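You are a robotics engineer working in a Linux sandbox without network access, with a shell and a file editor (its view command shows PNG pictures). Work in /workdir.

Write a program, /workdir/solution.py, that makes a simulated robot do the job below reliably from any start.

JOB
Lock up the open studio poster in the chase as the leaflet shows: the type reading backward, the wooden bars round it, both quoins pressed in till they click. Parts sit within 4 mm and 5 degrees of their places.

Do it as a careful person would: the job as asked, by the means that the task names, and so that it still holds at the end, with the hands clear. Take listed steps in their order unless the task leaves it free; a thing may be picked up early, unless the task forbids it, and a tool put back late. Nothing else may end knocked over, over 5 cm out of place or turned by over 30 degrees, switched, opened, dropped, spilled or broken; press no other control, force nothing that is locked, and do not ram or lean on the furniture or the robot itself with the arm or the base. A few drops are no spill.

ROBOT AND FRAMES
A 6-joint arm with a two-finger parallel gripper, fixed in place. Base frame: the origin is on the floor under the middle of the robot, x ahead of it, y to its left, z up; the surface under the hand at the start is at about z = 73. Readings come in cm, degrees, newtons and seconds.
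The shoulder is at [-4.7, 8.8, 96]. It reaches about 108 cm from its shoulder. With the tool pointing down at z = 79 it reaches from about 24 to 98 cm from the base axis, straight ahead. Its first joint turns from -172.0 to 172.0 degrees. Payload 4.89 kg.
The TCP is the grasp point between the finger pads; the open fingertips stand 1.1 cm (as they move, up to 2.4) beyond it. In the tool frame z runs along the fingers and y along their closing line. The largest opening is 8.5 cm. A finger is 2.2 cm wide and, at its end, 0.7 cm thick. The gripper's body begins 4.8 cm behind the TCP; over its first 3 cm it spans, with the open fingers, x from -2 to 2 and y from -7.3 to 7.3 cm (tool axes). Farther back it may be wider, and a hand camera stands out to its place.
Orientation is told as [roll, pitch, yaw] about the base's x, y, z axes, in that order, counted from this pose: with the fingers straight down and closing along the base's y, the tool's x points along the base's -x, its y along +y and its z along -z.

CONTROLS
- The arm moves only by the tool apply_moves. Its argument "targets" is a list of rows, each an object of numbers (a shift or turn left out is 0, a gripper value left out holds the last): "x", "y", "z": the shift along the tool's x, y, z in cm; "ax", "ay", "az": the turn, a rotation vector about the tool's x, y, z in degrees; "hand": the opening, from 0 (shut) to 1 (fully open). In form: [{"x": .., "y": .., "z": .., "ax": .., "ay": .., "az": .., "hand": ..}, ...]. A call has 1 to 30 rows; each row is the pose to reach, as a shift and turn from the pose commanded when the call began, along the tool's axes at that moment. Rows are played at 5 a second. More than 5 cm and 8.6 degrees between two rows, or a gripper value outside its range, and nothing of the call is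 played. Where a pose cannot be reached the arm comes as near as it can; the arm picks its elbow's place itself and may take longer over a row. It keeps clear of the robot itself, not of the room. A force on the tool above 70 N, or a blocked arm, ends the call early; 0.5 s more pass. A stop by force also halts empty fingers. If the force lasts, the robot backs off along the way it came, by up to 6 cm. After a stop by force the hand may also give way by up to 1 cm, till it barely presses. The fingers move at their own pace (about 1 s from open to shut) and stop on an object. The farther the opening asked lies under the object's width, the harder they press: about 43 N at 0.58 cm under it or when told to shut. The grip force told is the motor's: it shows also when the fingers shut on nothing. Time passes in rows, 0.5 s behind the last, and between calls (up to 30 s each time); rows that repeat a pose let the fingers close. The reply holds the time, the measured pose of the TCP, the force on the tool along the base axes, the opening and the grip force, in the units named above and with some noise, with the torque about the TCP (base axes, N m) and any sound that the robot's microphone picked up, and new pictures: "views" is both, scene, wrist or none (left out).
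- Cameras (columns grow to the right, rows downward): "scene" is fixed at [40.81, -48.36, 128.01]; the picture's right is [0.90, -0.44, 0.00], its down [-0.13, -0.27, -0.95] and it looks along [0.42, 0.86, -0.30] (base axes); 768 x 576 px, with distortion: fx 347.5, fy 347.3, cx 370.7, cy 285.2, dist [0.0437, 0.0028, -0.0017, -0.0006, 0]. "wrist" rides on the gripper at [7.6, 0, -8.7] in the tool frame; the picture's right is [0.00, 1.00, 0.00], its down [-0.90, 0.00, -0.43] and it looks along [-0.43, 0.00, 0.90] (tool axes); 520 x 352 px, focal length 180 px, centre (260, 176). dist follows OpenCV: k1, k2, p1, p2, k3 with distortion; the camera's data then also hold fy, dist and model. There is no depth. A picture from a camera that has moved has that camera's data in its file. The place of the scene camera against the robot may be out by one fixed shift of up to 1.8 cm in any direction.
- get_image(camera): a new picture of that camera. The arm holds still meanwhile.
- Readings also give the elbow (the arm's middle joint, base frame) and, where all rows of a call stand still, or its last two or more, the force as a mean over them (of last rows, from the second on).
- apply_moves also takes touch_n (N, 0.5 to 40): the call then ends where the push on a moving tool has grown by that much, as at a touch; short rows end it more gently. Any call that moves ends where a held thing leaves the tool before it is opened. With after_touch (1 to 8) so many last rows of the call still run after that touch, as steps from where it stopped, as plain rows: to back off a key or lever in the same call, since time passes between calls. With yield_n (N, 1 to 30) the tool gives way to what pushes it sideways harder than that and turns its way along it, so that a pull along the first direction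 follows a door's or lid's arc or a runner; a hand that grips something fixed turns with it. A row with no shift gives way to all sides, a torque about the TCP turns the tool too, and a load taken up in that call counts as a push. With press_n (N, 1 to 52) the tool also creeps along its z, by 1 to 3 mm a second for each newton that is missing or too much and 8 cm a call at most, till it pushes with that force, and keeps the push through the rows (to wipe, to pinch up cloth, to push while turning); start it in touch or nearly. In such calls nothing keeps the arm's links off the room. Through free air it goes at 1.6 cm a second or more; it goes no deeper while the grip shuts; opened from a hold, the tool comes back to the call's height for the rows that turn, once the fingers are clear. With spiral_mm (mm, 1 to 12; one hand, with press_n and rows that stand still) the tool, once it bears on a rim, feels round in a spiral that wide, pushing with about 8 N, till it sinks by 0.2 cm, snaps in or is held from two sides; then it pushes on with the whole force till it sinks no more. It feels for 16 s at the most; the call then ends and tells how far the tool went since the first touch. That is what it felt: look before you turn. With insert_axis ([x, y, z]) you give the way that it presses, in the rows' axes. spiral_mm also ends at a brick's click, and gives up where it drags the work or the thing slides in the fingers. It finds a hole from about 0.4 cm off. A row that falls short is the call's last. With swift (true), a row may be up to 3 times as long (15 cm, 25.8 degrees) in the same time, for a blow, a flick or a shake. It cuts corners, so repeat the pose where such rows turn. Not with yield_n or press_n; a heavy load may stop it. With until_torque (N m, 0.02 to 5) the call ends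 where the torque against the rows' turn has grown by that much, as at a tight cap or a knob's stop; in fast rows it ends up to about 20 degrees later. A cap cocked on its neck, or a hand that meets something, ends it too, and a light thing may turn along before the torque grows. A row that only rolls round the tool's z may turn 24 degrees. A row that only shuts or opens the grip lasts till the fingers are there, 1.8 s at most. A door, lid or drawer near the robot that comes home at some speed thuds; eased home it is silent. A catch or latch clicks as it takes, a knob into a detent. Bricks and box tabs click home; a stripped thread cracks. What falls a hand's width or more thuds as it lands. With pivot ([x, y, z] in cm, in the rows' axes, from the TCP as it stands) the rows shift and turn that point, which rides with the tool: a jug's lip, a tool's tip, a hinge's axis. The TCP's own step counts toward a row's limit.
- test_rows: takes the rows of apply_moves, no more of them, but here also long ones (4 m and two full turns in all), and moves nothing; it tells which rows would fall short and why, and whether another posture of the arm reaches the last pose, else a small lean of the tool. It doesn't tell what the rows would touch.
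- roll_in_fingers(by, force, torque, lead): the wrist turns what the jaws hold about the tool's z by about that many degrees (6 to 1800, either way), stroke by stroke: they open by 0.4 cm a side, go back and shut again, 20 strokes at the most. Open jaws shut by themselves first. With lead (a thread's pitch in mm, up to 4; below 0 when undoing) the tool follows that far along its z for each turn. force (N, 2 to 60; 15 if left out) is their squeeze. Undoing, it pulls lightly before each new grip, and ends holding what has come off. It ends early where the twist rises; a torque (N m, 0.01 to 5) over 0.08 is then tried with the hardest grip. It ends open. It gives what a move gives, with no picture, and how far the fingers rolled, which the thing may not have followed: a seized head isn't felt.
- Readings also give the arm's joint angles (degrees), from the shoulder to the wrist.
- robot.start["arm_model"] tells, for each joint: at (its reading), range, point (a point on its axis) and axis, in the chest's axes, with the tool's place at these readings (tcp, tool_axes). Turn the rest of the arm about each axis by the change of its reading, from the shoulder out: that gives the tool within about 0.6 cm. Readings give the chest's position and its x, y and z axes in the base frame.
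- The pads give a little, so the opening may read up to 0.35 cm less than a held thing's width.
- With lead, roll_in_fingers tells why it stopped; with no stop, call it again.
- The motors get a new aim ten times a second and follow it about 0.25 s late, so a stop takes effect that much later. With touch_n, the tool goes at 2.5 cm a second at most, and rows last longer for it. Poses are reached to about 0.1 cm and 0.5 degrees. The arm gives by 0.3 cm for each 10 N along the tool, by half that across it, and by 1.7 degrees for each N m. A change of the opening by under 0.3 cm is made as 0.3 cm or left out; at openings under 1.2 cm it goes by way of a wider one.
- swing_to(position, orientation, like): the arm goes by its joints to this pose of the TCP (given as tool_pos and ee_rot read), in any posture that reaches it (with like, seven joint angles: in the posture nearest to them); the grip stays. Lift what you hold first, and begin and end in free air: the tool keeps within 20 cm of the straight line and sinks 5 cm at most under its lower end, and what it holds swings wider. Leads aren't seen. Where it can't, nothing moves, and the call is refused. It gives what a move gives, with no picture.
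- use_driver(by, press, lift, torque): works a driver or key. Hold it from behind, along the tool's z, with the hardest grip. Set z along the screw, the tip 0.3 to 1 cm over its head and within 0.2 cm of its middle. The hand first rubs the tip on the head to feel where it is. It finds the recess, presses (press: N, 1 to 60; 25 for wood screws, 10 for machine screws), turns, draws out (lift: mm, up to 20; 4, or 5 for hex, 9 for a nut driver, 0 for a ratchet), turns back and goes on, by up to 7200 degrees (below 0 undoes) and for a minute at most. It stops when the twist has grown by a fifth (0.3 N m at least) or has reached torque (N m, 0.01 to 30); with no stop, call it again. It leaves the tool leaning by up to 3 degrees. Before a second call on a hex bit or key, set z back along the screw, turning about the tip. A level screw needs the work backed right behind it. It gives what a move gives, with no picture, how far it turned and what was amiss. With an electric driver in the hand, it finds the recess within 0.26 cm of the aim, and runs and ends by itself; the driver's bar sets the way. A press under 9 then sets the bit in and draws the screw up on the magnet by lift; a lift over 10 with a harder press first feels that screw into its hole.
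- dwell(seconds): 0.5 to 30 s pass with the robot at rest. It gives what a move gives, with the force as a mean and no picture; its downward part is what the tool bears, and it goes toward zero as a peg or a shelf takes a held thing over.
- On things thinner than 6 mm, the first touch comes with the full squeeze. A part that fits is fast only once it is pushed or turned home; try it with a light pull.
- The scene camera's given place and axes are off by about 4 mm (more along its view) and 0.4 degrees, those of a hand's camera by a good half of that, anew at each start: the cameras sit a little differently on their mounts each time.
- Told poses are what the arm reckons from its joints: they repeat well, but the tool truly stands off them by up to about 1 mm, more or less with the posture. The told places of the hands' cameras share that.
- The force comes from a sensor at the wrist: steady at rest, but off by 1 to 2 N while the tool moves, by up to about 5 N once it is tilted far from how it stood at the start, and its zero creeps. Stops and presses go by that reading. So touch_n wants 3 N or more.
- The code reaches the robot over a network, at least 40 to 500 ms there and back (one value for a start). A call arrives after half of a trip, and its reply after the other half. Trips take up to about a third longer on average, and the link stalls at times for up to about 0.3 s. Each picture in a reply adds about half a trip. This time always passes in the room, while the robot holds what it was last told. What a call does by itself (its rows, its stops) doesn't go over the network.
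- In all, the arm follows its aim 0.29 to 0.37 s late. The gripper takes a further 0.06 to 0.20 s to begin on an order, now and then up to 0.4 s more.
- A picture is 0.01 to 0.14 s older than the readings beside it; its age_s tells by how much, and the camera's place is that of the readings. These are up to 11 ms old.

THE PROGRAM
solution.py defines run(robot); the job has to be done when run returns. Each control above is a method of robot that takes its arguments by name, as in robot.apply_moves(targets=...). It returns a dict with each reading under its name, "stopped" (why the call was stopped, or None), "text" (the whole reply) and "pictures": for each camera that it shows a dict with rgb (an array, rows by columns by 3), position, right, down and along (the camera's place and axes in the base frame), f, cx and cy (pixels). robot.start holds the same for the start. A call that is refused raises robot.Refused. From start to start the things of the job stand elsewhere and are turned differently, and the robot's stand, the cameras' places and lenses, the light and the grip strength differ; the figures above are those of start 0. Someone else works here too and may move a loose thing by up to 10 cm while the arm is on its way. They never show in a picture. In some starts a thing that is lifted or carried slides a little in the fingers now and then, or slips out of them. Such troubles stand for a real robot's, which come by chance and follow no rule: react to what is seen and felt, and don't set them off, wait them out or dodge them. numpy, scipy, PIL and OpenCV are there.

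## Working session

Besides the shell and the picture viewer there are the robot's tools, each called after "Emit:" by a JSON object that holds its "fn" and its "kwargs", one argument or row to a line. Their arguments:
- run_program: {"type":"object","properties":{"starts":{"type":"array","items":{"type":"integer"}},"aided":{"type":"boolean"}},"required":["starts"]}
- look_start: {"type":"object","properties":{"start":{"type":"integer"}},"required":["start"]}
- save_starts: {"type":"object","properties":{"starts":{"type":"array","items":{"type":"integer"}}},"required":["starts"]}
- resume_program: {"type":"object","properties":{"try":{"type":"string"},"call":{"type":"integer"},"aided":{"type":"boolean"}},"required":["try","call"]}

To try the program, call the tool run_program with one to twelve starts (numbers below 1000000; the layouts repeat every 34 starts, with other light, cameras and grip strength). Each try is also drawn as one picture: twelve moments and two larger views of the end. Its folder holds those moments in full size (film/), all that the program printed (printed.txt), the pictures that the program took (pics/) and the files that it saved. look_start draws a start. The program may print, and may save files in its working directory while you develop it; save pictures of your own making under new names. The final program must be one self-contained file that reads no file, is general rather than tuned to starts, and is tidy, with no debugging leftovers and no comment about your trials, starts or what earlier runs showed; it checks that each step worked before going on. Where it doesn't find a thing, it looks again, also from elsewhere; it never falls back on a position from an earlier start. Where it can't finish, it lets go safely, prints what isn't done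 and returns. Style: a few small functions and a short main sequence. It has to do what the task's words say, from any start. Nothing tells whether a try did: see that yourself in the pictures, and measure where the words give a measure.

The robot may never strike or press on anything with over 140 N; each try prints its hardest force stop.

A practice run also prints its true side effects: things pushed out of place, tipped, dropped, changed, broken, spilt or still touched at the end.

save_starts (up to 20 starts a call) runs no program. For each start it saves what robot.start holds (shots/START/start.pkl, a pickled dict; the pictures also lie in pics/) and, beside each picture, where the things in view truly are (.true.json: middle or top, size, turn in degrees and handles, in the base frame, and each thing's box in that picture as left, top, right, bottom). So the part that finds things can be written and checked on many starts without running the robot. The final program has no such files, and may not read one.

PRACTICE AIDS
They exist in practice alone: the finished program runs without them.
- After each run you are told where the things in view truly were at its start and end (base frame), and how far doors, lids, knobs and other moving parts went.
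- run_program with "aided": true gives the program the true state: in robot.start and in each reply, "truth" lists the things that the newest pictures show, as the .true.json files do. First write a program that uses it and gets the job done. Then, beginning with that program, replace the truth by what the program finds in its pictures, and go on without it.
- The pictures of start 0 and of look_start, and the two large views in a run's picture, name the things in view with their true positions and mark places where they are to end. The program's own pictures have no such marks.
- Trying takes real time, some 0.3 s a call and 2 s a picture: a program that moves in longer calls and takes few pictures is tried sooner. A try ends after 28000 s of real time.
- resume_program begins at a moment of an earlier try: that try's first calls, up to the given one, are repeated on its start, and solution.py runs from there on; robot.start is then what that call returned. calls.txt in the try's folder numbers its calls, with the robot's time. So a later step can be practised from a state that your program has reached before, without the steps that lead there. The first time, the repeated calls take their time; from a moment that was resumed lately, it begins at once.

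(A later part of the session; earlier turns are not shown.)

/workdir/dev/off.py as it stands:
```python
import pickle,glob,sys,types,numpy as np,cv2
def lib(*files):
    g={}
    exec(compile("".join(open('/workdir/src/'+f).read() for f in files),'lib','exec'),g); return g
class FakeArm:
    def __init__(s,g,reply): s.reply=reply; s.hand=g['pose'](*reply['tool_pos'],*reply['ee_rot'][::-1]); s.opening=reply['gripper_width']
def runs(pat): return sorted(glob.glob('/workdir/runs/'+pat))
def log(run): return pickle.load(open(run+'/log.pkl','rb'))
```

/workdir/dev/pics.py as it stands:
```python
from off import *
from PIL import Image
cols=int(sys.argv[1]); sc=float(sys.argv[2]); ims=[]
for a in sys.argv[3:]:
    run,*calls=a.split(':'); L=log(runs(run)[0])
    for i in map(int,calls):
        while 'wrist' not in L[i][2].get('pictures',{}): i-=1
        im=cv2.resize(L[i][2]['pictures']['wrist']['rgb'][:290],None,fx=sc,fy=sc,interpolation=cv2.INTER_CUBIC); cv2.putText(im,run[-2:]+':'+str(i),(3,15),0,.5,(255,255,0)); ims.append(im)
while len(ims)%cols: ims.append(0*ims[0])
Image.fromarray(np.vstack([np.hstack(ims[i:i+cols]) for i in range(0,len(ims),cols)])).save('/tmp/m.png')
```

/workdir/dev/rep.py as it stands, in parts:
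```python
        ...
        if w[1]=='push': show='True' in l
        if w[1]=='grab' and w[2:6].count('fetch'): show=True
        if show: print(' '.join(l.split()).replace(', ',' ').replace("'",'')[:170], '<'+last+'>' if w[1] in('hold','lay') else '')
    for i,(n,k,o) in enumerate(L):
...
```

Emit:
{"fn": "run_program", "kwargs": {
  "starts": [6,12,13,15],
  "aided": true
}}

```text
start 6: the program ran to its end; ended at 1431 s after 614 calls; force stops 0; side effects: none; picture: runs/017_start6/film.png
truly, at the start (base frame, cm): long furniture bar middle [70.5, 41.7, 73.8], turned 41.0 degrees; star type block middle [34.8, 76.3, 74.2], turned -90.0 degrees; letter o type block middle [28.8, 61.9, 74.2], turned 101.0 degrees; letter p type block middle [19.0, 68.0, 74.2], turned 88.0 degrees; letter e type block middle [30.0, 47.3, 74.2], turned 116.0 degrees; letter n type block middle [52.5, 69.1, 74.2], turned 9.0 degrees; star type block middle [16.9, 59.9, 74.2], turned -128.0 degrees; thin reglet middle [46.8, 32.9, 73.8], turned -42.0 degrees; letter s type block middle [40.0, 87.0, 74.2], turned 105.0 degrees; letter t type block middle [24.9, 81.6, 74.2], turned -160.0 degrees; letter u type block middle [69.6, 54.3, 74.2], turned -29.0 degrees; letter d type block middle [24.4, 52.9, 74.2], turned -80.0 degrees; letter i type block middle [42.1, 68.4, 74.2], turned 44.0 degrees; letter o type block middle [48.5, 82.9, 74.2], turned 56.0 degrees; long furniture bar middle [76.6, 37.6, 73.8], turned 37.0 degrees; side stick middle [79.9, 31.3, 73.8], turned -121.0 degrees
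truly, at the end (base frame, cm): long furniture bar middle [45.8, 45.2, 74.4], turned -45.0 degrees; star type block middle [46.3, 58.3, 74.8], turned 135.0 degrees; letter o type block middle [56.4, 48.3, 74.8], turned -45.0 degrees; letter p type block middle [53.8, 50.9, 74.8], turned -45.0 degrees; letter e type block middle [51.6, 53.0, 74.8], turned -45.0 degrees; letter n type block middle [49.0, 55.6, 74.8], turned -45.0 degrees; star type block middle [58.9, 45.7, 74.8], turned 135.0 degrees; thin reglet middle [50.4, 49.9, 74.4], turned -45.0 degrees; letter s type block middle [54.4, 41.5, 74.8], turned 135.0 degrees; letter t type block middle [51.9, 44.0, 74.8], turned -45.0 degrees; letter u type block middle [49.3, 46.6, 74.8], turned -45.0 degrees; letter d type block middle [46.5, 49.4, 74.8], turned -45.0 degrees; letter i type block middle [44.5, 51.4, 74.8], turned -45.0 degrees; letter o type block middle [42.4, 53.5, 74.8], turned 135.0 degrees; long furniture bar middle [55.1, 54.5, 74.4], turned -45.0 degrees; side stick middle [41.8, 57.2, 74.4], turned -135.0 degrees
The forme is locked up.
cpu 57

start 12: the program ran to its end; ended at 1385 s after 515 calls; force stops 0; side effects: none; picture: runs/017_start12/film.png
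truly, at the start (base frame, cm): long furniture bar middle [70.8, 22.8, 73.8], turned 48.0 degrees; star type block middle [39.6, 43.3, 74.2], turned 44.0 degrees; letter o type block middle [45.2, 52.1, 74.2], turned 173.0 degrees; letter p type block middle [51.1, 78.5, 74.2], turned 89.0 degrees; letter e type block middle [32.7, 72.7, 74.2], turned 47.0 degrees; letter n type block middle [70.1, 53.7, 74.2], turned -57.0 degrees; star type block middle [47.9, 66.3, 74.2], turned 150.0 degrees; thin reglet middle [90.0, 37.2, 73.8], turned 41.0 degrees; letter s type block middle [43.8, 29.0, 74.2], turned 8.0 degrees; letter t type block middle [25.3, 50.4, 74.2], turned -40.0 degrees; letter u type block middle [23.9, 58.8, 74.2], turned 131.0 degrees; letter d type block middle [50.8, 59.3, 74.2], turned 120.0 degrees; letter i type block middle [33.6, 52.8, 74.2], turned -29.0 degrees; letter o type block middle [24.4, 75.5, 74.2], turned -102.0 degrees; long furniture bar middle [87.7, 20.2, 73.8], turned 52.0 degrees; side stick middle [81.1, -0.4, 73.8], turned -86.0 degrees
truly, at the end (base frame, cm): long furniture bar middle [57.2, 33.6, 74.4], turned -45.0 degrees; star type block middle [57.2, 47.5, 74.8], turned -45.0 degrees; letter o type block middle [67.2, 37.5, 74.8], turned 135.0 degrees; letter p type block middle [64.6, 40.1, 74.8], turned -45.0 degrees; letter e type block middle [62.5, 42.2, 74.8], turned -45.0 degrees; letter n type block middle [59.8, 44.8, 74.8], turned 135.0 degrees; star type block middle [69.8, 34.9, 74.8], turned 135.0 degrees; thin reglet middle [61.3, 39.0, 74.4], turned -45.0 degrees; letter s type block middle [65.2, 30.7, 74.8], turned 135.0 degrees; letter t type block middle [62.7, 33.2, 74.8], turned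 -45.0 degrees; letter u type block middle [60.1, 35.8, 74.8], turned -45.0 degrees; letter d type block middle [57.3, 38.6, 74.8], turned -45.0 degrees; letter i type block middle [55.3, 40.6, 74.8], turned -45.0 degrees; letter o type block middle [53.1, 42.7, 74.8], turned 135.0 degrees; long furniture bar middle [65.9, 43.7, 74.4], turned -45.0 degrees; side stick middle [81.1, -0.4, 73.8], turned -86.0 degrees
Stopped: the furniture bar could not be put in. Not done: set bottom bar, set sticks, set quoins, check forme
cpu 102

start 13: the program ran to its end; ended at 273 s after 116 calls; force stops 0; side effects: none; picture: runs/017_start13/film.png
truly, at the start (base frame, cm): long furniture bar middle [59.7, 54.4, 73.8], turned 123.0 degrees; star type block middle [13.1, 69.3, 74.2], turned 110.0 degrees; letter o type block middle [20.2, 54.7, 74.2], turned -32.0 degrees; letter p type block middle [17.1, 89.9, 74.2], turned 73.0 degrees; letter e type block middle [34.8, 81.2, 74.2], turned 102.0 degrees; letter n type block middle [37.5, 66.0, 74.2], turned -54.0 degrees; star type block middle [5.4, 75.6, 74.2], turned 27.0 degrees; thin reglet middle [55.2, 30.7, 73.8], turned 48.0 degrees; letter s type block middle [43.5, 71.5, 74.2], turned -15.0 degrees; letter t type block middle [27.4, 60.2, 74.2], turned -143.0 degrees; letter u type block middle [27.1, 41.8, 74.2], turned 104.0 degrees; letter d type block middle [27.2, 90.5, 74.2], turned 70.0 degrees; letter i type block middle [10.4, 58.7, 74.2], turned 20.0 degrees; letter o type block middle [14.6, 81.1, 74.2], turned -99.0 degrees; long furniture bar middle [61.8, 31.3, 73.8], turned 45.0 degrees; side stick middle [87.7, 21.7, 73.8], turned 85.0 degrees
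truly, at the end (base frame, cm): long furniture bar middle [59.7, 54.4, 73.8], turned 123.0 degrees; star type block middle [42.3, 54.7, 75.1], turned 168.0 degrees; letter o type block middle [20.2, 54.7, 74.2], turned -32.0 degrees; letter p type block middle [17.1, 89.9, 74.2], turned 73.0 degrees; letter e type block middle [34.8, 81.2, 74.2], turned 102.0 degrees; letter n type block middle [37.5, 66.0, 74.2], turned -54.0 degrees; star type block middle [29.4, 69.6, 74.2], turned -45.0 degrees; thin reglet middle [55.2, 30.7, 73.8], turned 48.0 degrees; letter s type block middle [43.5, 71.5, 74.2], turned -15.0 degrees; letter t type block middle [27.4, 60.2, 74.2], turned -143.0 degrees; letter u type block middle [27.1, 41.8, 74.2], turned 104.0 degrees; letter d type block middle [27.2, 90.5, 74.2], turned 70.0 degrees; letter i type block middle [10.4, 58.7, 74.2], turned 20.0 degrees; letter o type block middle [14.6, 81.1, 74.2], turned -99.0 degrees; long furniture bar middle [51.8, 50.7, 74.4], turned -45.0 degrees; side stick middle [87.7, 21.7, 73.8], turned 85.0 degrees
Stopped: the star could not be put in. Not done: set upper line, set reglet, set lower line, set bottom bar, set sticks, set quoins, check forme
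cpu 18

start 15: the program ran to its end; ended at 1331 s after 563 calls; force stops 0; side effects: none; picture: runs/017_start15/film.png
truly, at the start (base frame, cm): long furniture bar middle [49.8, 32.4, 73.8], turned 149.0 degrees; star type block middle [44.9, 57.7, 74.2], turned 35.0 degrees; letter o type block middle [58.1, 69.0, 74.2], turned 104.0 degrees; letter p type block middle [38.6, 86.8, 74.2], turned -148.0 degrees; letter e type block middle [69.2, 60.6, 74.2], turned 145.0 degrees; letter n type block middle [40.0, 53.0, 74.2], turned -34.0 degrees; star type block middle [33.5, 46.6, 74.2], turned -118.0 degrees; thin reglet middle [80.3, 34.3, 73.8], turned 39.0 degrees; letter s type block middle [77.5, 52.9, 74.2], turned 159.0 degrees; letter t type block middle [23.4, 80.0, 74.2], turned -3.0 degrees; letter u type block middle [35.1, 95.7, 74.2], turned -13.0 degrees; letter d type block middle [21.0, 61.2, 74.2], turned 154.0 degrees; letter i type block middle [49.2, 75.1, 74.2], turned -55.0 degrees; letter o type block middle [29.7, 67.7, 74.2], turned -10.0 degrees; long furniture bar middle [80.5, 23.6, 73.8], turned 35.0 degrees; side stick middle [87.3, 23.0, 73.8], turned 45.0 degrees
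truly, at the end (base frame, cm): long furniture bar middle [56.3, 41.7, 74.4], turned 135.0 degrees; star type block middle [56.9, 54.8, 74.8], turned 135.0 degrees; letter o type block middle [52.9, 50.0, 74.8], turned 135.0 degrees; letter p type block middle [64.3, 47.4, 74.8], turned -45.0 degrees; letter e type block middle [62.2, 49.5, 74.8], turned -45.0 degrees; letter n type block middle [59.6, 52.1, 74.8], turned -45.0 degrees; star type block middle [69.5, 42.2, 74.8], turned 135.0 degrees; thin reglet middle [61.0, 46.4, 74.4], turned -45.0 degrees; letter s type block middle [65.0, 38.0, 74.8], turned 135.0 degrees; letter t type block middle [62.5, 40.5, 74.8], turned -45.0 degrees; letter u type block middle [59.9, 43.1, 74.8], turned -45.0 degrees; letter d type block middle [57.1, 45.9, 74.8], turned -45.0 degrees; letter i type block middle [55.1, 47.9, 74.8], turned 135.0 degrees; letter o type block middle [67.0, 44.8, 74.8], turned 135.0 degrees; long furniture bar middle [65.7, 51.0, 74.4], turned -45.0 degrees; side stick middle [52.4, 53.6, 74.4], turned -135.0 degrees
The forme is locked up.
cpu 52
```

```bash
cd /workdir && python - <<'E'
s=open('dev/rep.py').read()
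s=s.replace("        if w[1]=='grab' and w[2:6].count('fetch'): show=True\n","        if w[1]=='grab' and ('right' in w[2:6] and 'quoin' not in l): show=True\n        if 'induced' in l: show=False\n")
open('dev/rep.py','w').write(s)
E
python dev/rep.py runs/017_start12 runs/017_start13 | cut -c1-140
```

```text
== runs/017_start12 516 calls Stopped: the furniture bar could not be put in. Not done: set bottom bar, set sticks, set quoins, check forme 
[50] NOTE drop letter N [ -4.8 7.1 3.4 177.3] 
[55] examine letter N [[-3.7 10.7 0.7 -179.9 0.1 32.6]] T(0.02 0.03 -0.0 tilt 33 z 73.0) 
[83] NOTE drop letter E [-10.2 3.9 3.4 19.2] 
[88] examine letter E [[-16.4 3.2 0.8 -83.6 90.0 -140.2]] T(-0.17 -0.00 112.6 tilt 90 z 73.0) 
[100] grab letter E right [ -27. 2.01 2.5 -179.88 -25. -0. ] T(0.14 -0.13 179.9 tilt 90 z 73.0) 
[149] NOTE drop star [ -15. 8.2 3.3 -170.4] 
[154] examine star [[-16.7 8.5 -0.6 9.8 -0.0 0.0]] T(0.05 -0.07 0.2 tilt 0 z 73.0) 
[228] laid 0.94 [ 0.29 0.04 -0.08] letter I 
[236] lay 0.54 True [ 0.04 0.01 2.31 0.04 0.2 -0.1 <letter D>
[238] lay 0.54 True [ 0.09 -0.06 2.33 0.04 0.2 -0.1 <letter D>
[240] lay 0.54 True [-0.02 0.12 2.32 0.04 -0.3 0. <letter D>
[245] laid 0.73 [0.15 0.11 0.23] letter D 
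[251] NOTE drop letter U [ 1.2 -2.5 3.4 2.8] 
[256] examine letter U [[-2.0 -2.8 2.3 19.1 -0.0 0.0]] T(0.02 -0.02 -0.0 tilt 0 z 75.9) 
[293] TROUBLE the fingers missed the letter S 
[298] examine letter S [[-12.5 -16.7 -0.6 -126.1 0.0 -0.0]] T(-0.04 -0.01 0.2 tilt 0 z 73.0) 
[304] NOTE drop letter S [ 7.9 -3.3 3.4 3.5] 
[309] examine letter S [[6.8 -5.5 1.7 -178.3 -0.2 -42.1]] T(0.01 -0.01 -0.6 tilt 43 z 73.5) 
[331] laid 0.77 [ 0.07 -0.03 1.6 ] letter S 
[349] NOTE drop furniture bar [ 0.8 -5.9 3.4 3. ] 
[354] examine furniture bar [[1.2 -5.8 0.1 179.9 -0.0 -0.0]] T(0.04 0.01 0.1 tilt 0 z 73.6) 
[362] survey 5 [fur quo quo sid sid] 
[365] examine furniture bar [] None 
[373] survey 5 [fur quo quo sid sid] 
[381] survey 5 [fur quo quo sid sid] 
[381] TROUBLE no furniture bar was found within reach 
[386] examine furniture bar [] None 
[394] survey 5 [fur quo quo sid sid] 
[397] examine furniture bar [] None 
[405] survey 5 [fur quo quo sid sid] 
[413] survey 5 [fur quo quo sid sid] 
[413] TROUBLE no furniture bar was found within reach 
[418] examine furniture bar [] None 
[426] survey 5 [fur quo quo sid sid] 
[429] examine furniture bar [] None 
[437] survey 5 [fur quo quo sid sid] 
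[445] survey 5 [fur quo quo sid sid] 
[445] TROUBLE no furniture bar was found within reach 
[450] examine furniture bar [] None 
[458] survey 5 [fur quo quo sid sid] 
[461] examine furniture bar [] None 
[469] survey 5 [fur quo quo sid sid] 
[477] survey 5 [fur quo quo sid sid] 
[477] TROUBLE no furniture bar was found within reach 
[482] examine furniture bar [] None 
[490] survey 5 [fur quo quo sid sid] 
[493] examine furniture bar [] None 
[501] survey 5 [fur quo quo sid sid] 
[509] survey 5 [fur quo quo sid sid] 
[509] TROUBLE no furniture bar was found within reach 
[514] examine furniture bar [] None 
== runs/017_start13 117 calls Stopped: the star could not be put in. Not done: set upper line, set reglet, set lower line, set bottom bar, s
[39] NOTE drop star [-11. 3.1 3.4 10. ] 
[44] examine star [[-10.1 3.3 1.5 -29.0 -89.1 -139.3]] T(0.19 -0.13 -21.0 tilt 90 z 73.6) 
[49] TROUBLE the fingers missed the star 
[54] examine star [[-10.2 3.2 1.5 -35.4 88.6 -47.0]] T(0.18 -0.08 -5.6 tilt 90 z 73.6) 
[59] TROUBLE the fingers missed the star 
[64] examine star [[-10.3 3.2 1.5 -162.5 -88.9 -5.9]] T(0.16 -0.11 -60.5 tilt 90 z 73.6) 
[69] TROUBLE the fingers missed the star 
[74] examine star [[-10.4 3.2 1.5 -178.5 -88.9 10.1]] T(0.15 -0.06 -44.4 tilt 90 z 73.6) 
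[79] TROUBLE the fingers missed the star 
[84] examine star [] None 
[92] lay 0.39 True [ 0.01 0.03 2.32 -0.08 0.2 0.3 <star fit>
[94] lay 0.39 True [-0.03 -0.15 2.28 -0.08 0. -0.2 <star fit>
[96] lay 0.39 True [ 0. 0.14 2.26 -0.08 0. -0.2 <star fit>
[98] lay 0.39 True [ 0.07 -0.03 2.27 -0.08 0. 0. <star fit>
[100] lay 0.39 True [-0.03 0.05 2.27 -0.08 0. 0. <star fit>
[102] lay 0.39 True [-0.09 -0.1 2.28 -0.08 0. 0. <star fit>
[104] lay 0.39 True [ 0.1 0.01 2.28 -0.08 0. 0. <star fit>
[106] lay 0.39 True [ 0.01 -0.21 2.27 -0.08 0. 0. <star fit>
[108] lay 0.39 True [-0.03 0.22 2.28 -0.08 0. 0. <star fit>
[108] TROUBLE the star does not go into its place stopped in row 6: the force on the tool changed by as much a 
```

```bash
cd /workdir && grep -E "^\[(4[4-9]|5[0-9]|6[0-9]|7[0-9]|8[0-4])\] (grab|opening|fits)" runs/017_start13/dbg.txt | cut -c1-200; python dev/rep.py runs/017_start6 runs/017_start15 | cut -c1-130; python dev/pics.py 3 1 017_start13:44:45:84
```

```text
[44] fits [(0.74, 0.74, [41.5, 55.1, 75.1, -74.0, -89.1, -139.3]), (0.74, 0.74, [41.5, 55.1, 75.1, -74.5, -89.1, -138.8]), (0.74, 0.74, [41.5, 55.1, 75.1, -76.8, -89.0, -136.5])]
[45] grab star fetch [ -9.08   3.43   2.84 101.9   -0.6    0.69] T(0.18 -0.09 -21.2 tilt 90 z 73.6)
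[48] opening 2.3
[54] fits [(0.72, 0.69, [41.4, 55.1, 75.1, -80.4, 88.6, -47.0]), (0.72, 0.69, [41.4, 55.1, 75.1, 100.4, -88.6, 46.2]), (0.72, 0.69, [41.4, 55.1, 75.1, -81.3, 88.5, -47.9])]
[55] grab star fetch [ -9.3    3.79   3.01 101.24  11.06  -1.01] T(0.15 -0.05 -5.4 tilt 90 z 73.6)
[58] opening 2.3
[64] fits [(0.77, 0.69, [41.3, 55.2, 75.1, 152.5, -88.9, -5.9]), (0.77, 0.69, [41.3, 55.2, 75.1, -27.1, 88.9, 6.3]), (0.77, 0.69, [41.3, 55.2, 75.1, 152.6, -88.9, -6.0])]
[65] grab star fetch [ -9.24   3.07   2.99 101.68 -10.11  -1.1 ] T(0.11 -0.11 -60.4 tilt 90 z 73.6)
[68] opening 2.3
[74] fits [(0.77, 0.68, [41.2, 55.2, 75.1, 136.4, -88.9, 10.1]), (0.76, 0.68, [41.2, 55.2, 75.1, 137.8, -88.9, 8.8]), (0.76, 0.68, [41.2, 55.2, 75.1, 138.4, -88.9, 8.2])]
[75] grab star fetch [ -9.38   3.35   3.28 101.3    0.2   -1.12] T(0.11 -0.00 -44.1 tilt 90 z 73.6)
[78] opening 2.3
[84] fits [(0.37, 0.62, [41.2, 55.2, 74.5, -135.7, 90.0, 173.4]), (0.37, 0.62, [41.2, 55.2, 74.5, 44.3, -90.0, -173.4]), (0.38, 0.6, [42.9, 54.1, 74.5, -135.8, 90.0, -6.6])]
== runs/017_start6 615 calls The forme is locked up. | cpu 57
[28] NOTE drop furniture bar [ 8.9 8.5 3.3 26.4] 
[33] examine furniture bar [[11.0 8.8 1.2 -146.3 -0.0 -0.0]] T(0.05 -0.06 0.3 tilt 0 z 74.8) 
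[50] TROUBLE the arm was held up on its way stopped in row 7: the held thing left the tool; the commande 
[55] examine furniture bar [[31.6 -6.1 -0.6 -1.0 0.0 -0.0]] T(0.07 -0.09 -0.0 tilt 0 z 73.0) 
[99] laid 0.64 [0.01 0.08 2.58] letter E 
[105] NOTE drop letter P [-13.6 -1.4 3.3 55.5] 
[110] examine letter P [[-14.2 -1.8 0.7 39.0 -26.2 -18.1]] T(0.04 -0.05 1.0 tilt 31 z 72.9) 
[137] NOTE drop letter O [3.8 3.1 3.4 9.4] 
[142] examine letter O [[2.7 2.5 2.3 9.5 -0.0 0.0]] T(0.05 -0.09 0.5 tilt 0 z 75.9) 
[169] NOTE drop star [7.5 2.8 3.4 4.7] 
[174] examine star [[5.2 2.4 2.3 15.1 0.0 -0.0]] T(0.06 -0.15 -0.1 tilt 0 z 75.9) 
[180] TROUBLE the arm was held up on its way stopped in row 6: the held thing left the tool; the commande 
[185] examine star [[16.4 2.0 -0.6 -177.3 0.0 -0.0]] T(0.07 -0.08 0.3 tilt 0 z 73.0) 
[208] laid 0.89 [ 0.04 0.21 -0.09] letter O 
[254] NOTE drop letter I [-10.1 1.3 3.3 31.5] 
[259] examine letter I [[-17.6 -0.6 0.3 166.3 -90.0 -170.1]] T(0.23 -0.18 5.7 tilt 90 z 73.0) 
[260] grab letter I right [-19.64 -0.6 2. 0.56 -25. -0. ] T(0.26 -0.16 5.5 tilt 90 z 73.0) 
[271] not confirmed letter I [] 
[279] survey 9 [D S T U fur quo quo sid sid] 
[282] examine letter I [[-20.1 -0.9 1.7 148.5 -0.0 -180.0]] T(0.06 -0.09 1.5 tilt 180 z 73.0) 
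[294] grab letter I right [-23.98 4.19 2.1 90.04 -25. 0. ] 
[305] grab letter I right [ -23.31 -0.89 2. -178.31 -25. -0. ] T(0.16 -0.10 -0.7 tilt 90 z 73.0) 
[326] laid 0.97 [-0.19 0.08 -0.37] letter I 
[343] NOTE drop letter U [5.7 6.7 3.3 7.1] 
[348] examine letter U [[7.5 13.7 -0.6 35.1 0.0 -0.0]] T(-0.00 -0.06 -0.1 tilt 0 z 73.0) 
[365] NOTE drop letter T [-11.4 0.4 3.3 -42.7] 
[370] examine letter T [[-13.1 1.0 1.2 -21.4 0.0 -0.0]] T(0.10 -0.11 -0.5 tilt 0 z 74.8) 
[408] NOTE drop letter S [-10.5 3.3 3.3 98.8] 
[413] examine letter S [[-21.0 6.0 -0.6 149.1 0.0 -0.0]] T(0.11 -0.09 -0.1 tilt 0 z 73.0) 
[437] not confirmed furniture bar [(furniture bar 20.0 9.2 87.8 0.0) (side stick 33.8 8.7 103.5 0.0)] 
[443] NOTE drop furniture bar [ 6.9 -0.9 3.3 29.7] 
[448] examine furniture bar [[8.1 0.1 2.3 -145.7 0.0 -0.0]] T(0.11 -0.06 -0.2 tilt 0 z 75.9) 
[464] hold 0.95 [ 0.08 -0. -0.04] 1.0 [-0. -0.26 -0.01] 1.98 <furniture bar>
[509] NOTE drop side stick [11.2 0. 3.4 90. ] 
[514] examine side stick [[13.0 0.7 1.2 -85.7 0.0 -0.0]] 
[569] hold 0.94 [-0.14 -0. -0.01] 1.0 [ 0.01 -0.25 -0.14] 3.58 <quoin fit>
  reach 269
== runs/017_start15 564 calls The forme is locked up. | cpu 52
[22] survey 18 [D E N O O P S T U fur fur quo quo r r reg sid sid] 
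[28] NOTE drop furniture bar [ 5. 6. 3.4 12.9] 
[33] examine furniture bar [[6.8 5.5 0.8 -162.3 4.7 6.3]] T(0.06 -0.01 0.3 tilt 4 z 73.6) 
[61] NOTE drop star [-13.6 1. 3.3 34.9] 
[66] examine star [[-16.0 -1.6 0.9 -32.4 90.0 -79.1]] T(0.00 0.15 35.4 tilt 90 z 73.0) 
[67] grab star right [-17.97 -1.67 2.6 1.96 -25. -0. ] T(-0.08 0.17 34.8 tilt 90 z 73.0) 
[138] NOTE drop letter O [ 4.3 3.4 3.4 -178.9] 
[143] examine letter O [[0.8 2.9 2.3 6.5 0.0 0.0]] T(0.11 -0.00 -0.5 tilt 0 z 75.9) 
[193] NOTE drop reglet [ 0.9 -0.8 3.4 2.7] 
[198] examine reglet [[1.4 -0.9 0.1 4.4 -0.0 -5.0]] T(0.02 0.10 -0.4 tilt 0 z 73.6) 
[233] NOTE drop letter O [-8.9 -1.8 3.4 4.8] 
[238] examine letter O [[-9.0 -1.3 1.1 13.6 -5.1 20.1]] T(0.07 -0.04 0.4 tilt 20 z 73.6) 
[259] laid 0.72 [ 0.03 0.04 -1.58] letter O 
[265] NOTE drop letter I [-9.7 0.6 3.4 32.8] 
[270] examine letter I [[-21.2 8.2 -0.6 -68.3 0.0 0.0]] T(-0.00 0.04 0.3 tilt 0 z 73.0) 
[276] hold 0.5 [-0.26 0.15 -0.13] 0.94 [ 0.06 -0.37 -0.16] 5.0 <letter I>
[287] NOTE drop letter D [-9.2 -5.2 3.4 38.4] 
[292] examine letter D [[-30.3 -13.7 -0.6 122.0 0.0 0.0]] T(0.03 0.06 0.0 tilt 0 z 73.0) 
[365] NOTE drop furniture bar [ 0.9 -11.1 3.3 -173.4] 
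[370] examine furniture bar [[1.2 -13.7 -0.6 11.1 -0.0 0.0]] T(0.04 0.01 -0.1 tilt 0 z 73.0) 
[394] NOTE drop side stick [-3.7 0.5 3.4 90. ] 
[399] examine side stick [[-2.0 0.7 2.3 90.5 0.0 0.0]] T(0.03 0.00 -0.4 tilt 0 z 75.9) 
[481] NOTE drop quoin [ 11.4 -3.3 3.3 -165.6] 
[527] NOTE drop quoin [ 7.3 -7.6 3.4 -178.6] 
[532] examine quoin [[12.3 -7.1 1.5 -5.5 12.4 -4.7]] 
```

View /tmp/m.png

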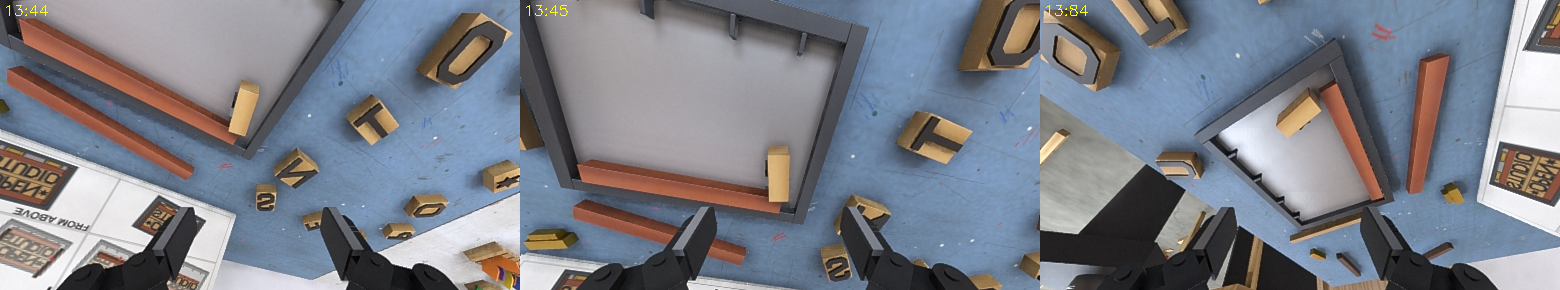

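```bash
cd /workdir && cat build.sh && wc -l src/*.py dev/shim.py && cat src/a_models.py src/b_arm.py
```

```text
#!/bin/bash
# [DROP=p] build.sh [state.pkl]
cd /workdir; cat src/[a-g]_*.py dev/shim.py > solution.py
[ -n "$DROP" ] && echo "_DROP_P = $DROP" >> solution.py
if [ -n "$1" ]; then python - "$1" >> solution.py <<'P'
import sys,zlib,base64
print("import zlib as _z, base64 as _b\n_RESUME = _pk.loads(_z.decompress(_b.b64decode(%r)))"%base64.b64encode(zlib.compress(open(sys.argv[1],'rb').read())))
P
fi
python -c "exec(open('solution.py').read(),{})"
  152 src/a_models.py
   85 src/b_arm.py
  195 src/c_vision.py
  297 src/d_parts.py
  171 src/e_bench.py
  275 src/f_handle.py
  171 src/g_main.py
   75 dev/shim.py
 1421 total
"""Lock up the OPEN STUDIO poster forme in the chase, step by step as the leaflet shows.

Units are cm, degrees and newtons; poses are 4 x 4 matrices.
Chase frame: origin in the middle of the bed, x along the lines of type, y away from the quoins.
Part frames: origin in the middle of the underside, axes as the part lies in the chase.
Hand frame: origin at the TCP, x away from the camera, y along the closing line, z up the fingers.
"""
import functools
import itertools

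import cv2
import numpy as np
from scipy.optimize import least_squares
from scipy.spatial.transform import Rotation


class Trouble(Exception):
    """A step that did not work."""


# ---------------------------------------------------------------- geometry

def pose(x=0.0, y=0.0, z=0.0, yaw=0.0, pitch=0.0, roll=0.0):
    cy, cp, cr = np.cos(np.radians([yaw, pitch, roll]))
    sy, sp, sr = np.sin(np.radians([yaw, pitch, roll]))
    return np.array([[cy * cp, cy * sp * sr - sy * cr, cy * sp * cr + sy * sr, x],
                     [sy * cp, sy * sp * sr + cy * cr, sy * sp * cr - cy * sr, y],
                     [-sp, cp * sr, cp * cr, z],
                     [0, 0, 0, 1]])


def unpose(T):
    """The arguments of pose() that give T."""
    angles = [np.arctan2(T[1, 0], T[0, 0]), -np.arcsin(np.clip(T[2, 0], -1, 1)), np.arctan2(T[2, 1], T[2, 2])]
    return np.r_[T[:3, 3], np.degrees(angles)]


inv = np.linalg.inv


def apply(T, points):
    return np.asarray(points, float) @ T[:3, :3].T + T[:3, 3]


def wrap(angle, period=360):
    return (angle + period / 2) % period - period / 2


def raised(T, height):
    return pose(z=height) @ T


def corners(box):
    return np.array(list(itertools.product(*zip(*box))), float)


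# ---------------------------------------------------------------- the parts

class Shape:
    """A rigid thing made of boxes (low corner, high corner), with an optional raised letter on the first box."""

    def __init__(self, name, colour, boxes, letter=(), symmetric=True):
        self.name, self.colour, self.symmetric = name, colour, symmetric
        self.boxes = np.array(boxes, float)
        self.corners = np.vstack([corners(box) for box in self.boxes])
        self.size = self.boxes[0, 1] - self.boxes[0, 0]
        self.letter = [np.array(ring, float) for ring in letter]
        self.solids = list(self.boxes)
        if letter:
            points = np.vstack(self.letter)
            self.solids.append([np.r_[points.min(0), 0], np.r_[points.max(0), self.size[2] + RELIEF]])
        samples = []
        for (x0, y0, z0), (x1, y1, z1) in self.boxes:
            samples += edge_samples([(x0, y0), (x1, y0), (x1, y1), (x0, y1)], z0, z1, 1)
        for ring in self.letter:
            samples += edge_samples(ring, self.size[2], self.size[2] + RELIEF, -1)
        self.points, self.tangents, self.faces_a, self.faces_b, self.signs = map(np.array, zip(*samples))


def edge_samples(ring, z0, z1, sign):
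    """Points on the edges of a prism over an anticlockwise ring, with their direction and both faces' normals."""
    ring, up, samples = np.array(ring, float), np.array([0.0, 0, 1]), []
    steps = np.roll(ring, -1, 0) - ring
    along = np.c_[steps / np.linalg.norm(steps, axis=1)[:, None], np.zeros(len(ring))]
    out = np.cross(along, up)
    for i, start in enumerate(ring):
        edges = [(np.r_[start, z0], np.r_[steps[i], 0], out[i], -up), (np.r_[start, z1], np.r_[steps[i], 0], out[i], up),
                 (np.r_[start, z0], up * (z1 - z0), out[i], out[i - 1])]
        for origin, step, face_a, face_b in edges:
            length = np.linalg.norm(step)
            if length > 0.45:
                count = int(np.clip(length / 0.3, 1, 40))
                for s in np.linspace(0.22, length - 0.22, count) if count > 1 else [length / 2]:
                    samples.append((origin + step * s / length, step / length, face_a, face_b, sign))
    return samples


def slab(width, depth, height, z=0.0):
    return (-width / 2, -depth / 2, z), (width / 2, depth / 2, z + height)


def half_turned(points):
    return points + [(-x, -y) for x, y in points]


def octagon(x, y, cut):
    return half_turned([(x, cut - y), (x, y - cut), (x - cut, y), (cut - x, y)])


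def block(name, width, *letter, symmetric=False):
    return Shape(name, "wood", [slab(width, 5.0, 2.0)], letter, symmetric)


RELIEF = 0.3
STAR = block("star", 3.0, [((0.72, 1.43)[k % 2] * np.cos(k * np.pi / 6), (0.72, 1.43)[k % 2] * np.sin(k * np.pi / 6))
                           for k in range(12)], symmetric=True)
TYPE_O = block("letter O", 4.2, octagon(1.9, 2.3, 0.82), octagon(1.15, 1.55, 0.38)[::-1], symmetric=True)
TYPE_I = block("letter I", 1.8, half_turned([(0.375, -2.3), (0.375, 2.3)]), symmetric=True)
TYPE_N = block("letter N", 4.6, half_turned([(-2.1, -2.3), (-1.35, -2.3), (-1.35, -1.93), (1.35, 0.77), (1.35, -2.3),
                                             (2.1, -2.3)]), symmetric=True)
TYPE_S = block("letter S", 3.4, half_turned([(1.5, 0.25), (1.5, 1.65), (0.8, 2.3), (-0.8, 2.3), (-1.5, 1.65), (-1.5, 0.85),
                                             (-0.75, 0.85), (-0.75, 1.33), (-0.5, 1.55), (0.5, 1.55), (0.75, 1.33),
                                             (0.75, 0.75)]), symmetric=True)
TYPE_P = block("letter P", 3.2, [(0.65, -2.3), (1.4, -2.3), (1.4, 2.3), (-0.55, 2.3), (-1.4, 1.45), (-1.4, 0.3),
                                 (-0.55, -0.57), (0.65, -0.57)],
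               [(0.65, 0.18), (-0.25, 0.18), (-0.65, 0.6), (-0.65, 1.15), (-0.25, 1.55), (0.65, 1.55)])
TYPE_E = block("letter E", 2.8, [(-1.2, -2.3), (1.2, -2.3), (1.2, 2.3), (-1.2, 2.3), (-1.2, 1.55), (0.45, 1.55), (0.45, 0.375),
                                 (-0.85, 0.375), (-0.85, -0.375), (0.45, -0.375), (0.45, -1.55), (-1.2, -1.55)])
TYPE_T = block("letter T", 3.6, [(-0.375, -2.3), (0.375, -2.3), (0.375, 1.55), (1.6, 1.55), (1.6, 2.3), (-1.6, 2.3),
                                 (-1.6, 1.55), (-0.375, 1.55)])
TYPE_U = block("letter U", 3.8, [(-0.9, -2.3), (0.9, -2.3), (1.7, -1.5), (1.7, 2.3), (0.95, 2.3), (0.95, -1.17), (0.57, -1.55),
                                 (-0.57, -1.55), (-0.95, -1.17), (-0.95, 2.3), (-1.7, 2.3), (-1.7, -1.5)])
TYPE_D = block("letter D", 4.0, [(-0.75, -2.3), (1.8, -2.3), (1.8, 2.3), (-0.75, 2.3), (-1.8, 1.25), (-1.8, -1.25)],
               [(1.05, -1.55), (-0.42, -1.55), (-1.05, -0.92), (-1.05, 0.92), (-0.42, 1.55), (1.05, 1.55)])
BAR = Shape("furniture bar", "red", [slab(20.8, 2.0, 1.6)])
REGLET = Shape("reglet", "wood", [slab(20.8, 1.2, 1.6)])
STICK = Shape("side stick", "brown", [slab(16.8, 1.6, 1.6)])
QUOIN = Shape("quoin", "brass", [slab(5.0, 1.6, 1.4), slab(3.6, 1.2, 0.8, z=1.4)])

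UPPER_LINE = [STAR, TYPE_N, TYPE_E, TYPE_P, TYPE_O, STAR]
LOWER_LINE = [TYPE_O, TYPE_I, TYPE_D, TYPE_U, TYPE_T, TYPE_S]
BLOCKS = list(dict.fromkeys(UPPER_LINE + LOWER_LINE))

HALF_X, HALF_Y, WALL, WALL_TOP, BED = 12.15, 8.53, 1.35, 1.2, 0.6
RIBS, RIB_LENGTH = (-8.75, -3.25, 3.25, 8.75), 1.4
OUTER_X, OUTER_Y = HALF_X + WALL, HALF_Y + WALL
CHASE = Shape("chase", "grey", [((-OUTER_X, y, 0), (OUTER_X, y + WALL, WALL_TOP)) for y in (HALF_Y, -OUTER_Y)]
              + [((x, -OUTER_Y, 0), (x + WALL, OUTER_Y, WALL_TOP)) for x in (HALF_X, -OUTER_X)]
              + [((x - 0.18, -HALF_Y, 0), (x + 0.18, RIB_LENGTH - HALF_Y, WALL_TOP)) for x in RIBS])
LEAFLET = Shape("leaflet", "grey", [((-21, 0, 0), (21, 20, 33))])
LEAFLET_LEAN, TABLE_Z = 29, 73.0
SHAPES, TABLE_HALF = BLOCKS + [BAR, REGLET, STICK, QUOIN], (60, 48)


# ---------------------------------------------------------------- the arm

OPEN, PAD = 8.5, 1.1
BASE_AXIS, SHOULDER_Z, SIDE_OFFSET, WRIST_LINK, HAND_LENGTH, ARM_LENGTH = np.array([6.0, 0]), 96.0, 13.4, 10.0, 24.2, 80.8


def tip_length(opening):
    """How far the fingertips stand beyond the TCP."""
    return np.interp(opening, [0, 1.7, 3.4, 5.1, 6.8, OPEN], [2.40, 2.44, 2.33, 2.06, 1.67, 1.10])


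def bearing(point):
    """The first joint's angle that puts the wrist over a point."""
    x, y = point[:2] - BASE_AXIS
    return np.degrees(np.arctan2(y, x) - np.arcsin(SIDE_OFFSET / max(np.hypot(x, y), SIDE_OFFSET)))


def reachable(hand, slack=0.0):
    wrist = apply(hand, [0, 0, HAND_LENGTH])
    plane = pose(*BASE_AXIS, SHOULDER_Z, bearing(wrist))
    link = np.cross(plane[:3, 1], hand[:3, 2])
    link /= np.linalg.norm(link)
    forearm_end = apply(inv(plane), wrist - WRIST_LINK * link)
    last_joint = np.degrees(np.arccos(np.clip(link @ hand[:3, 0], -1, 1)))
    return 20 < forearm_end[0] and np.hypot(forearm_end[0], forearm_end[2]) < ARM_LENGTH + slack and last_joint < 166 + 2 * slack


def unwound(hand):
    """The arguments of pose() for a hand, with the yaw that the last joint reaches without passing its stop."""
    values = unpose(hand)
    facing = bearing(apply(hand, [0, 0, HAND_LENGTH]))
    values[3] = facing + wrap(values[3] - facing)
    return values


class Arm:
    """Moves the hand to poses in the base frame, never winding the wrist through its stop."""

    def __init__(self, robot):
        self.robot, self.reply, self.grip = robot, robot.start, OPEN
        self.aim = self.hand

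    @property
    def hand(self):
        return pose(*self.reply["tool_pos"], *self.reply["ee_rot"][::-1])

    @property
    def opening(self):
        return self.reply["gripper_width"]

    def move(self, goal, grip=None, step=4.0, hold=0, **options):
        """Go to a pose in steps of at most `step` cm. Tells whether the hand got there unhindered."""
        start, end = unwound(self.aim), unwound(goal)
        count = int(max(1, np.ceil(np.linalg.norm((end - start)[:3]) / step), np.ceil(np.linalg.norm((end - start)[3:]) / 8)))
        if count + hold > 30:
            return (self.move(pose(*(start + end) / 2), grip, step, **options)
                    and self.move(goal, grip, step, hold, **options))
        self.grip = self.grip if grip is None else float(np.clip(grip, 0, OPEN))
        rows = []
        for i in range(1, count + hold + 1):
            delta = inv(self.aim) @ pose(*(start + (end - start) * min(1, i / count)))
            values = np.r_[delta[:3, 3], Rotation.from_matrix(delta[:3, :3]).as_rotvec(degrees=True)] * ([-1, 1, -1] * 2)
            rows.append(dict(zip(("x", "y", "z", "ax", "ay", "az"), values.tolist()), hand=self.grip / OPEN))
        self.reply = self.robot.apply_moves(targets=rows, **options)
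        return self.track(start, end)

    def track(self, start, end):
        """Keep up with the pose that the robot takes as commanded, which the next rows count from."""
        now, way = unpose(self.hand), (end - start)[:3]
        if self.reply["stopped"] and way.any():
            end = start + (end - start) * np.clip((now - start)[:3] @ way / (way @ way), 0, 1)
        error = np.r_[(now - end)[:3], wrap((now - end)[3:])]
        astray = np.linalg.norm(error[:3]) > 1.5 or np.abs(error[3:]).max() > 4
        loaded = np.linalg.norm(self.reply["force"]) > 4.5
        self.aim = pose(*(end + error * (1 if astray else 0 if loaded else 0.2)))
        return not (self.reply["stopped"] or astray)

        self.move(self.aim, opening, hold=2)

    def feel(self, goal, force=4.0, step=0.15):
        """Creep toward a pose. Tells whether something was touched on the way."""
        return not self.move(goal, step=step, touch_n=force)
```

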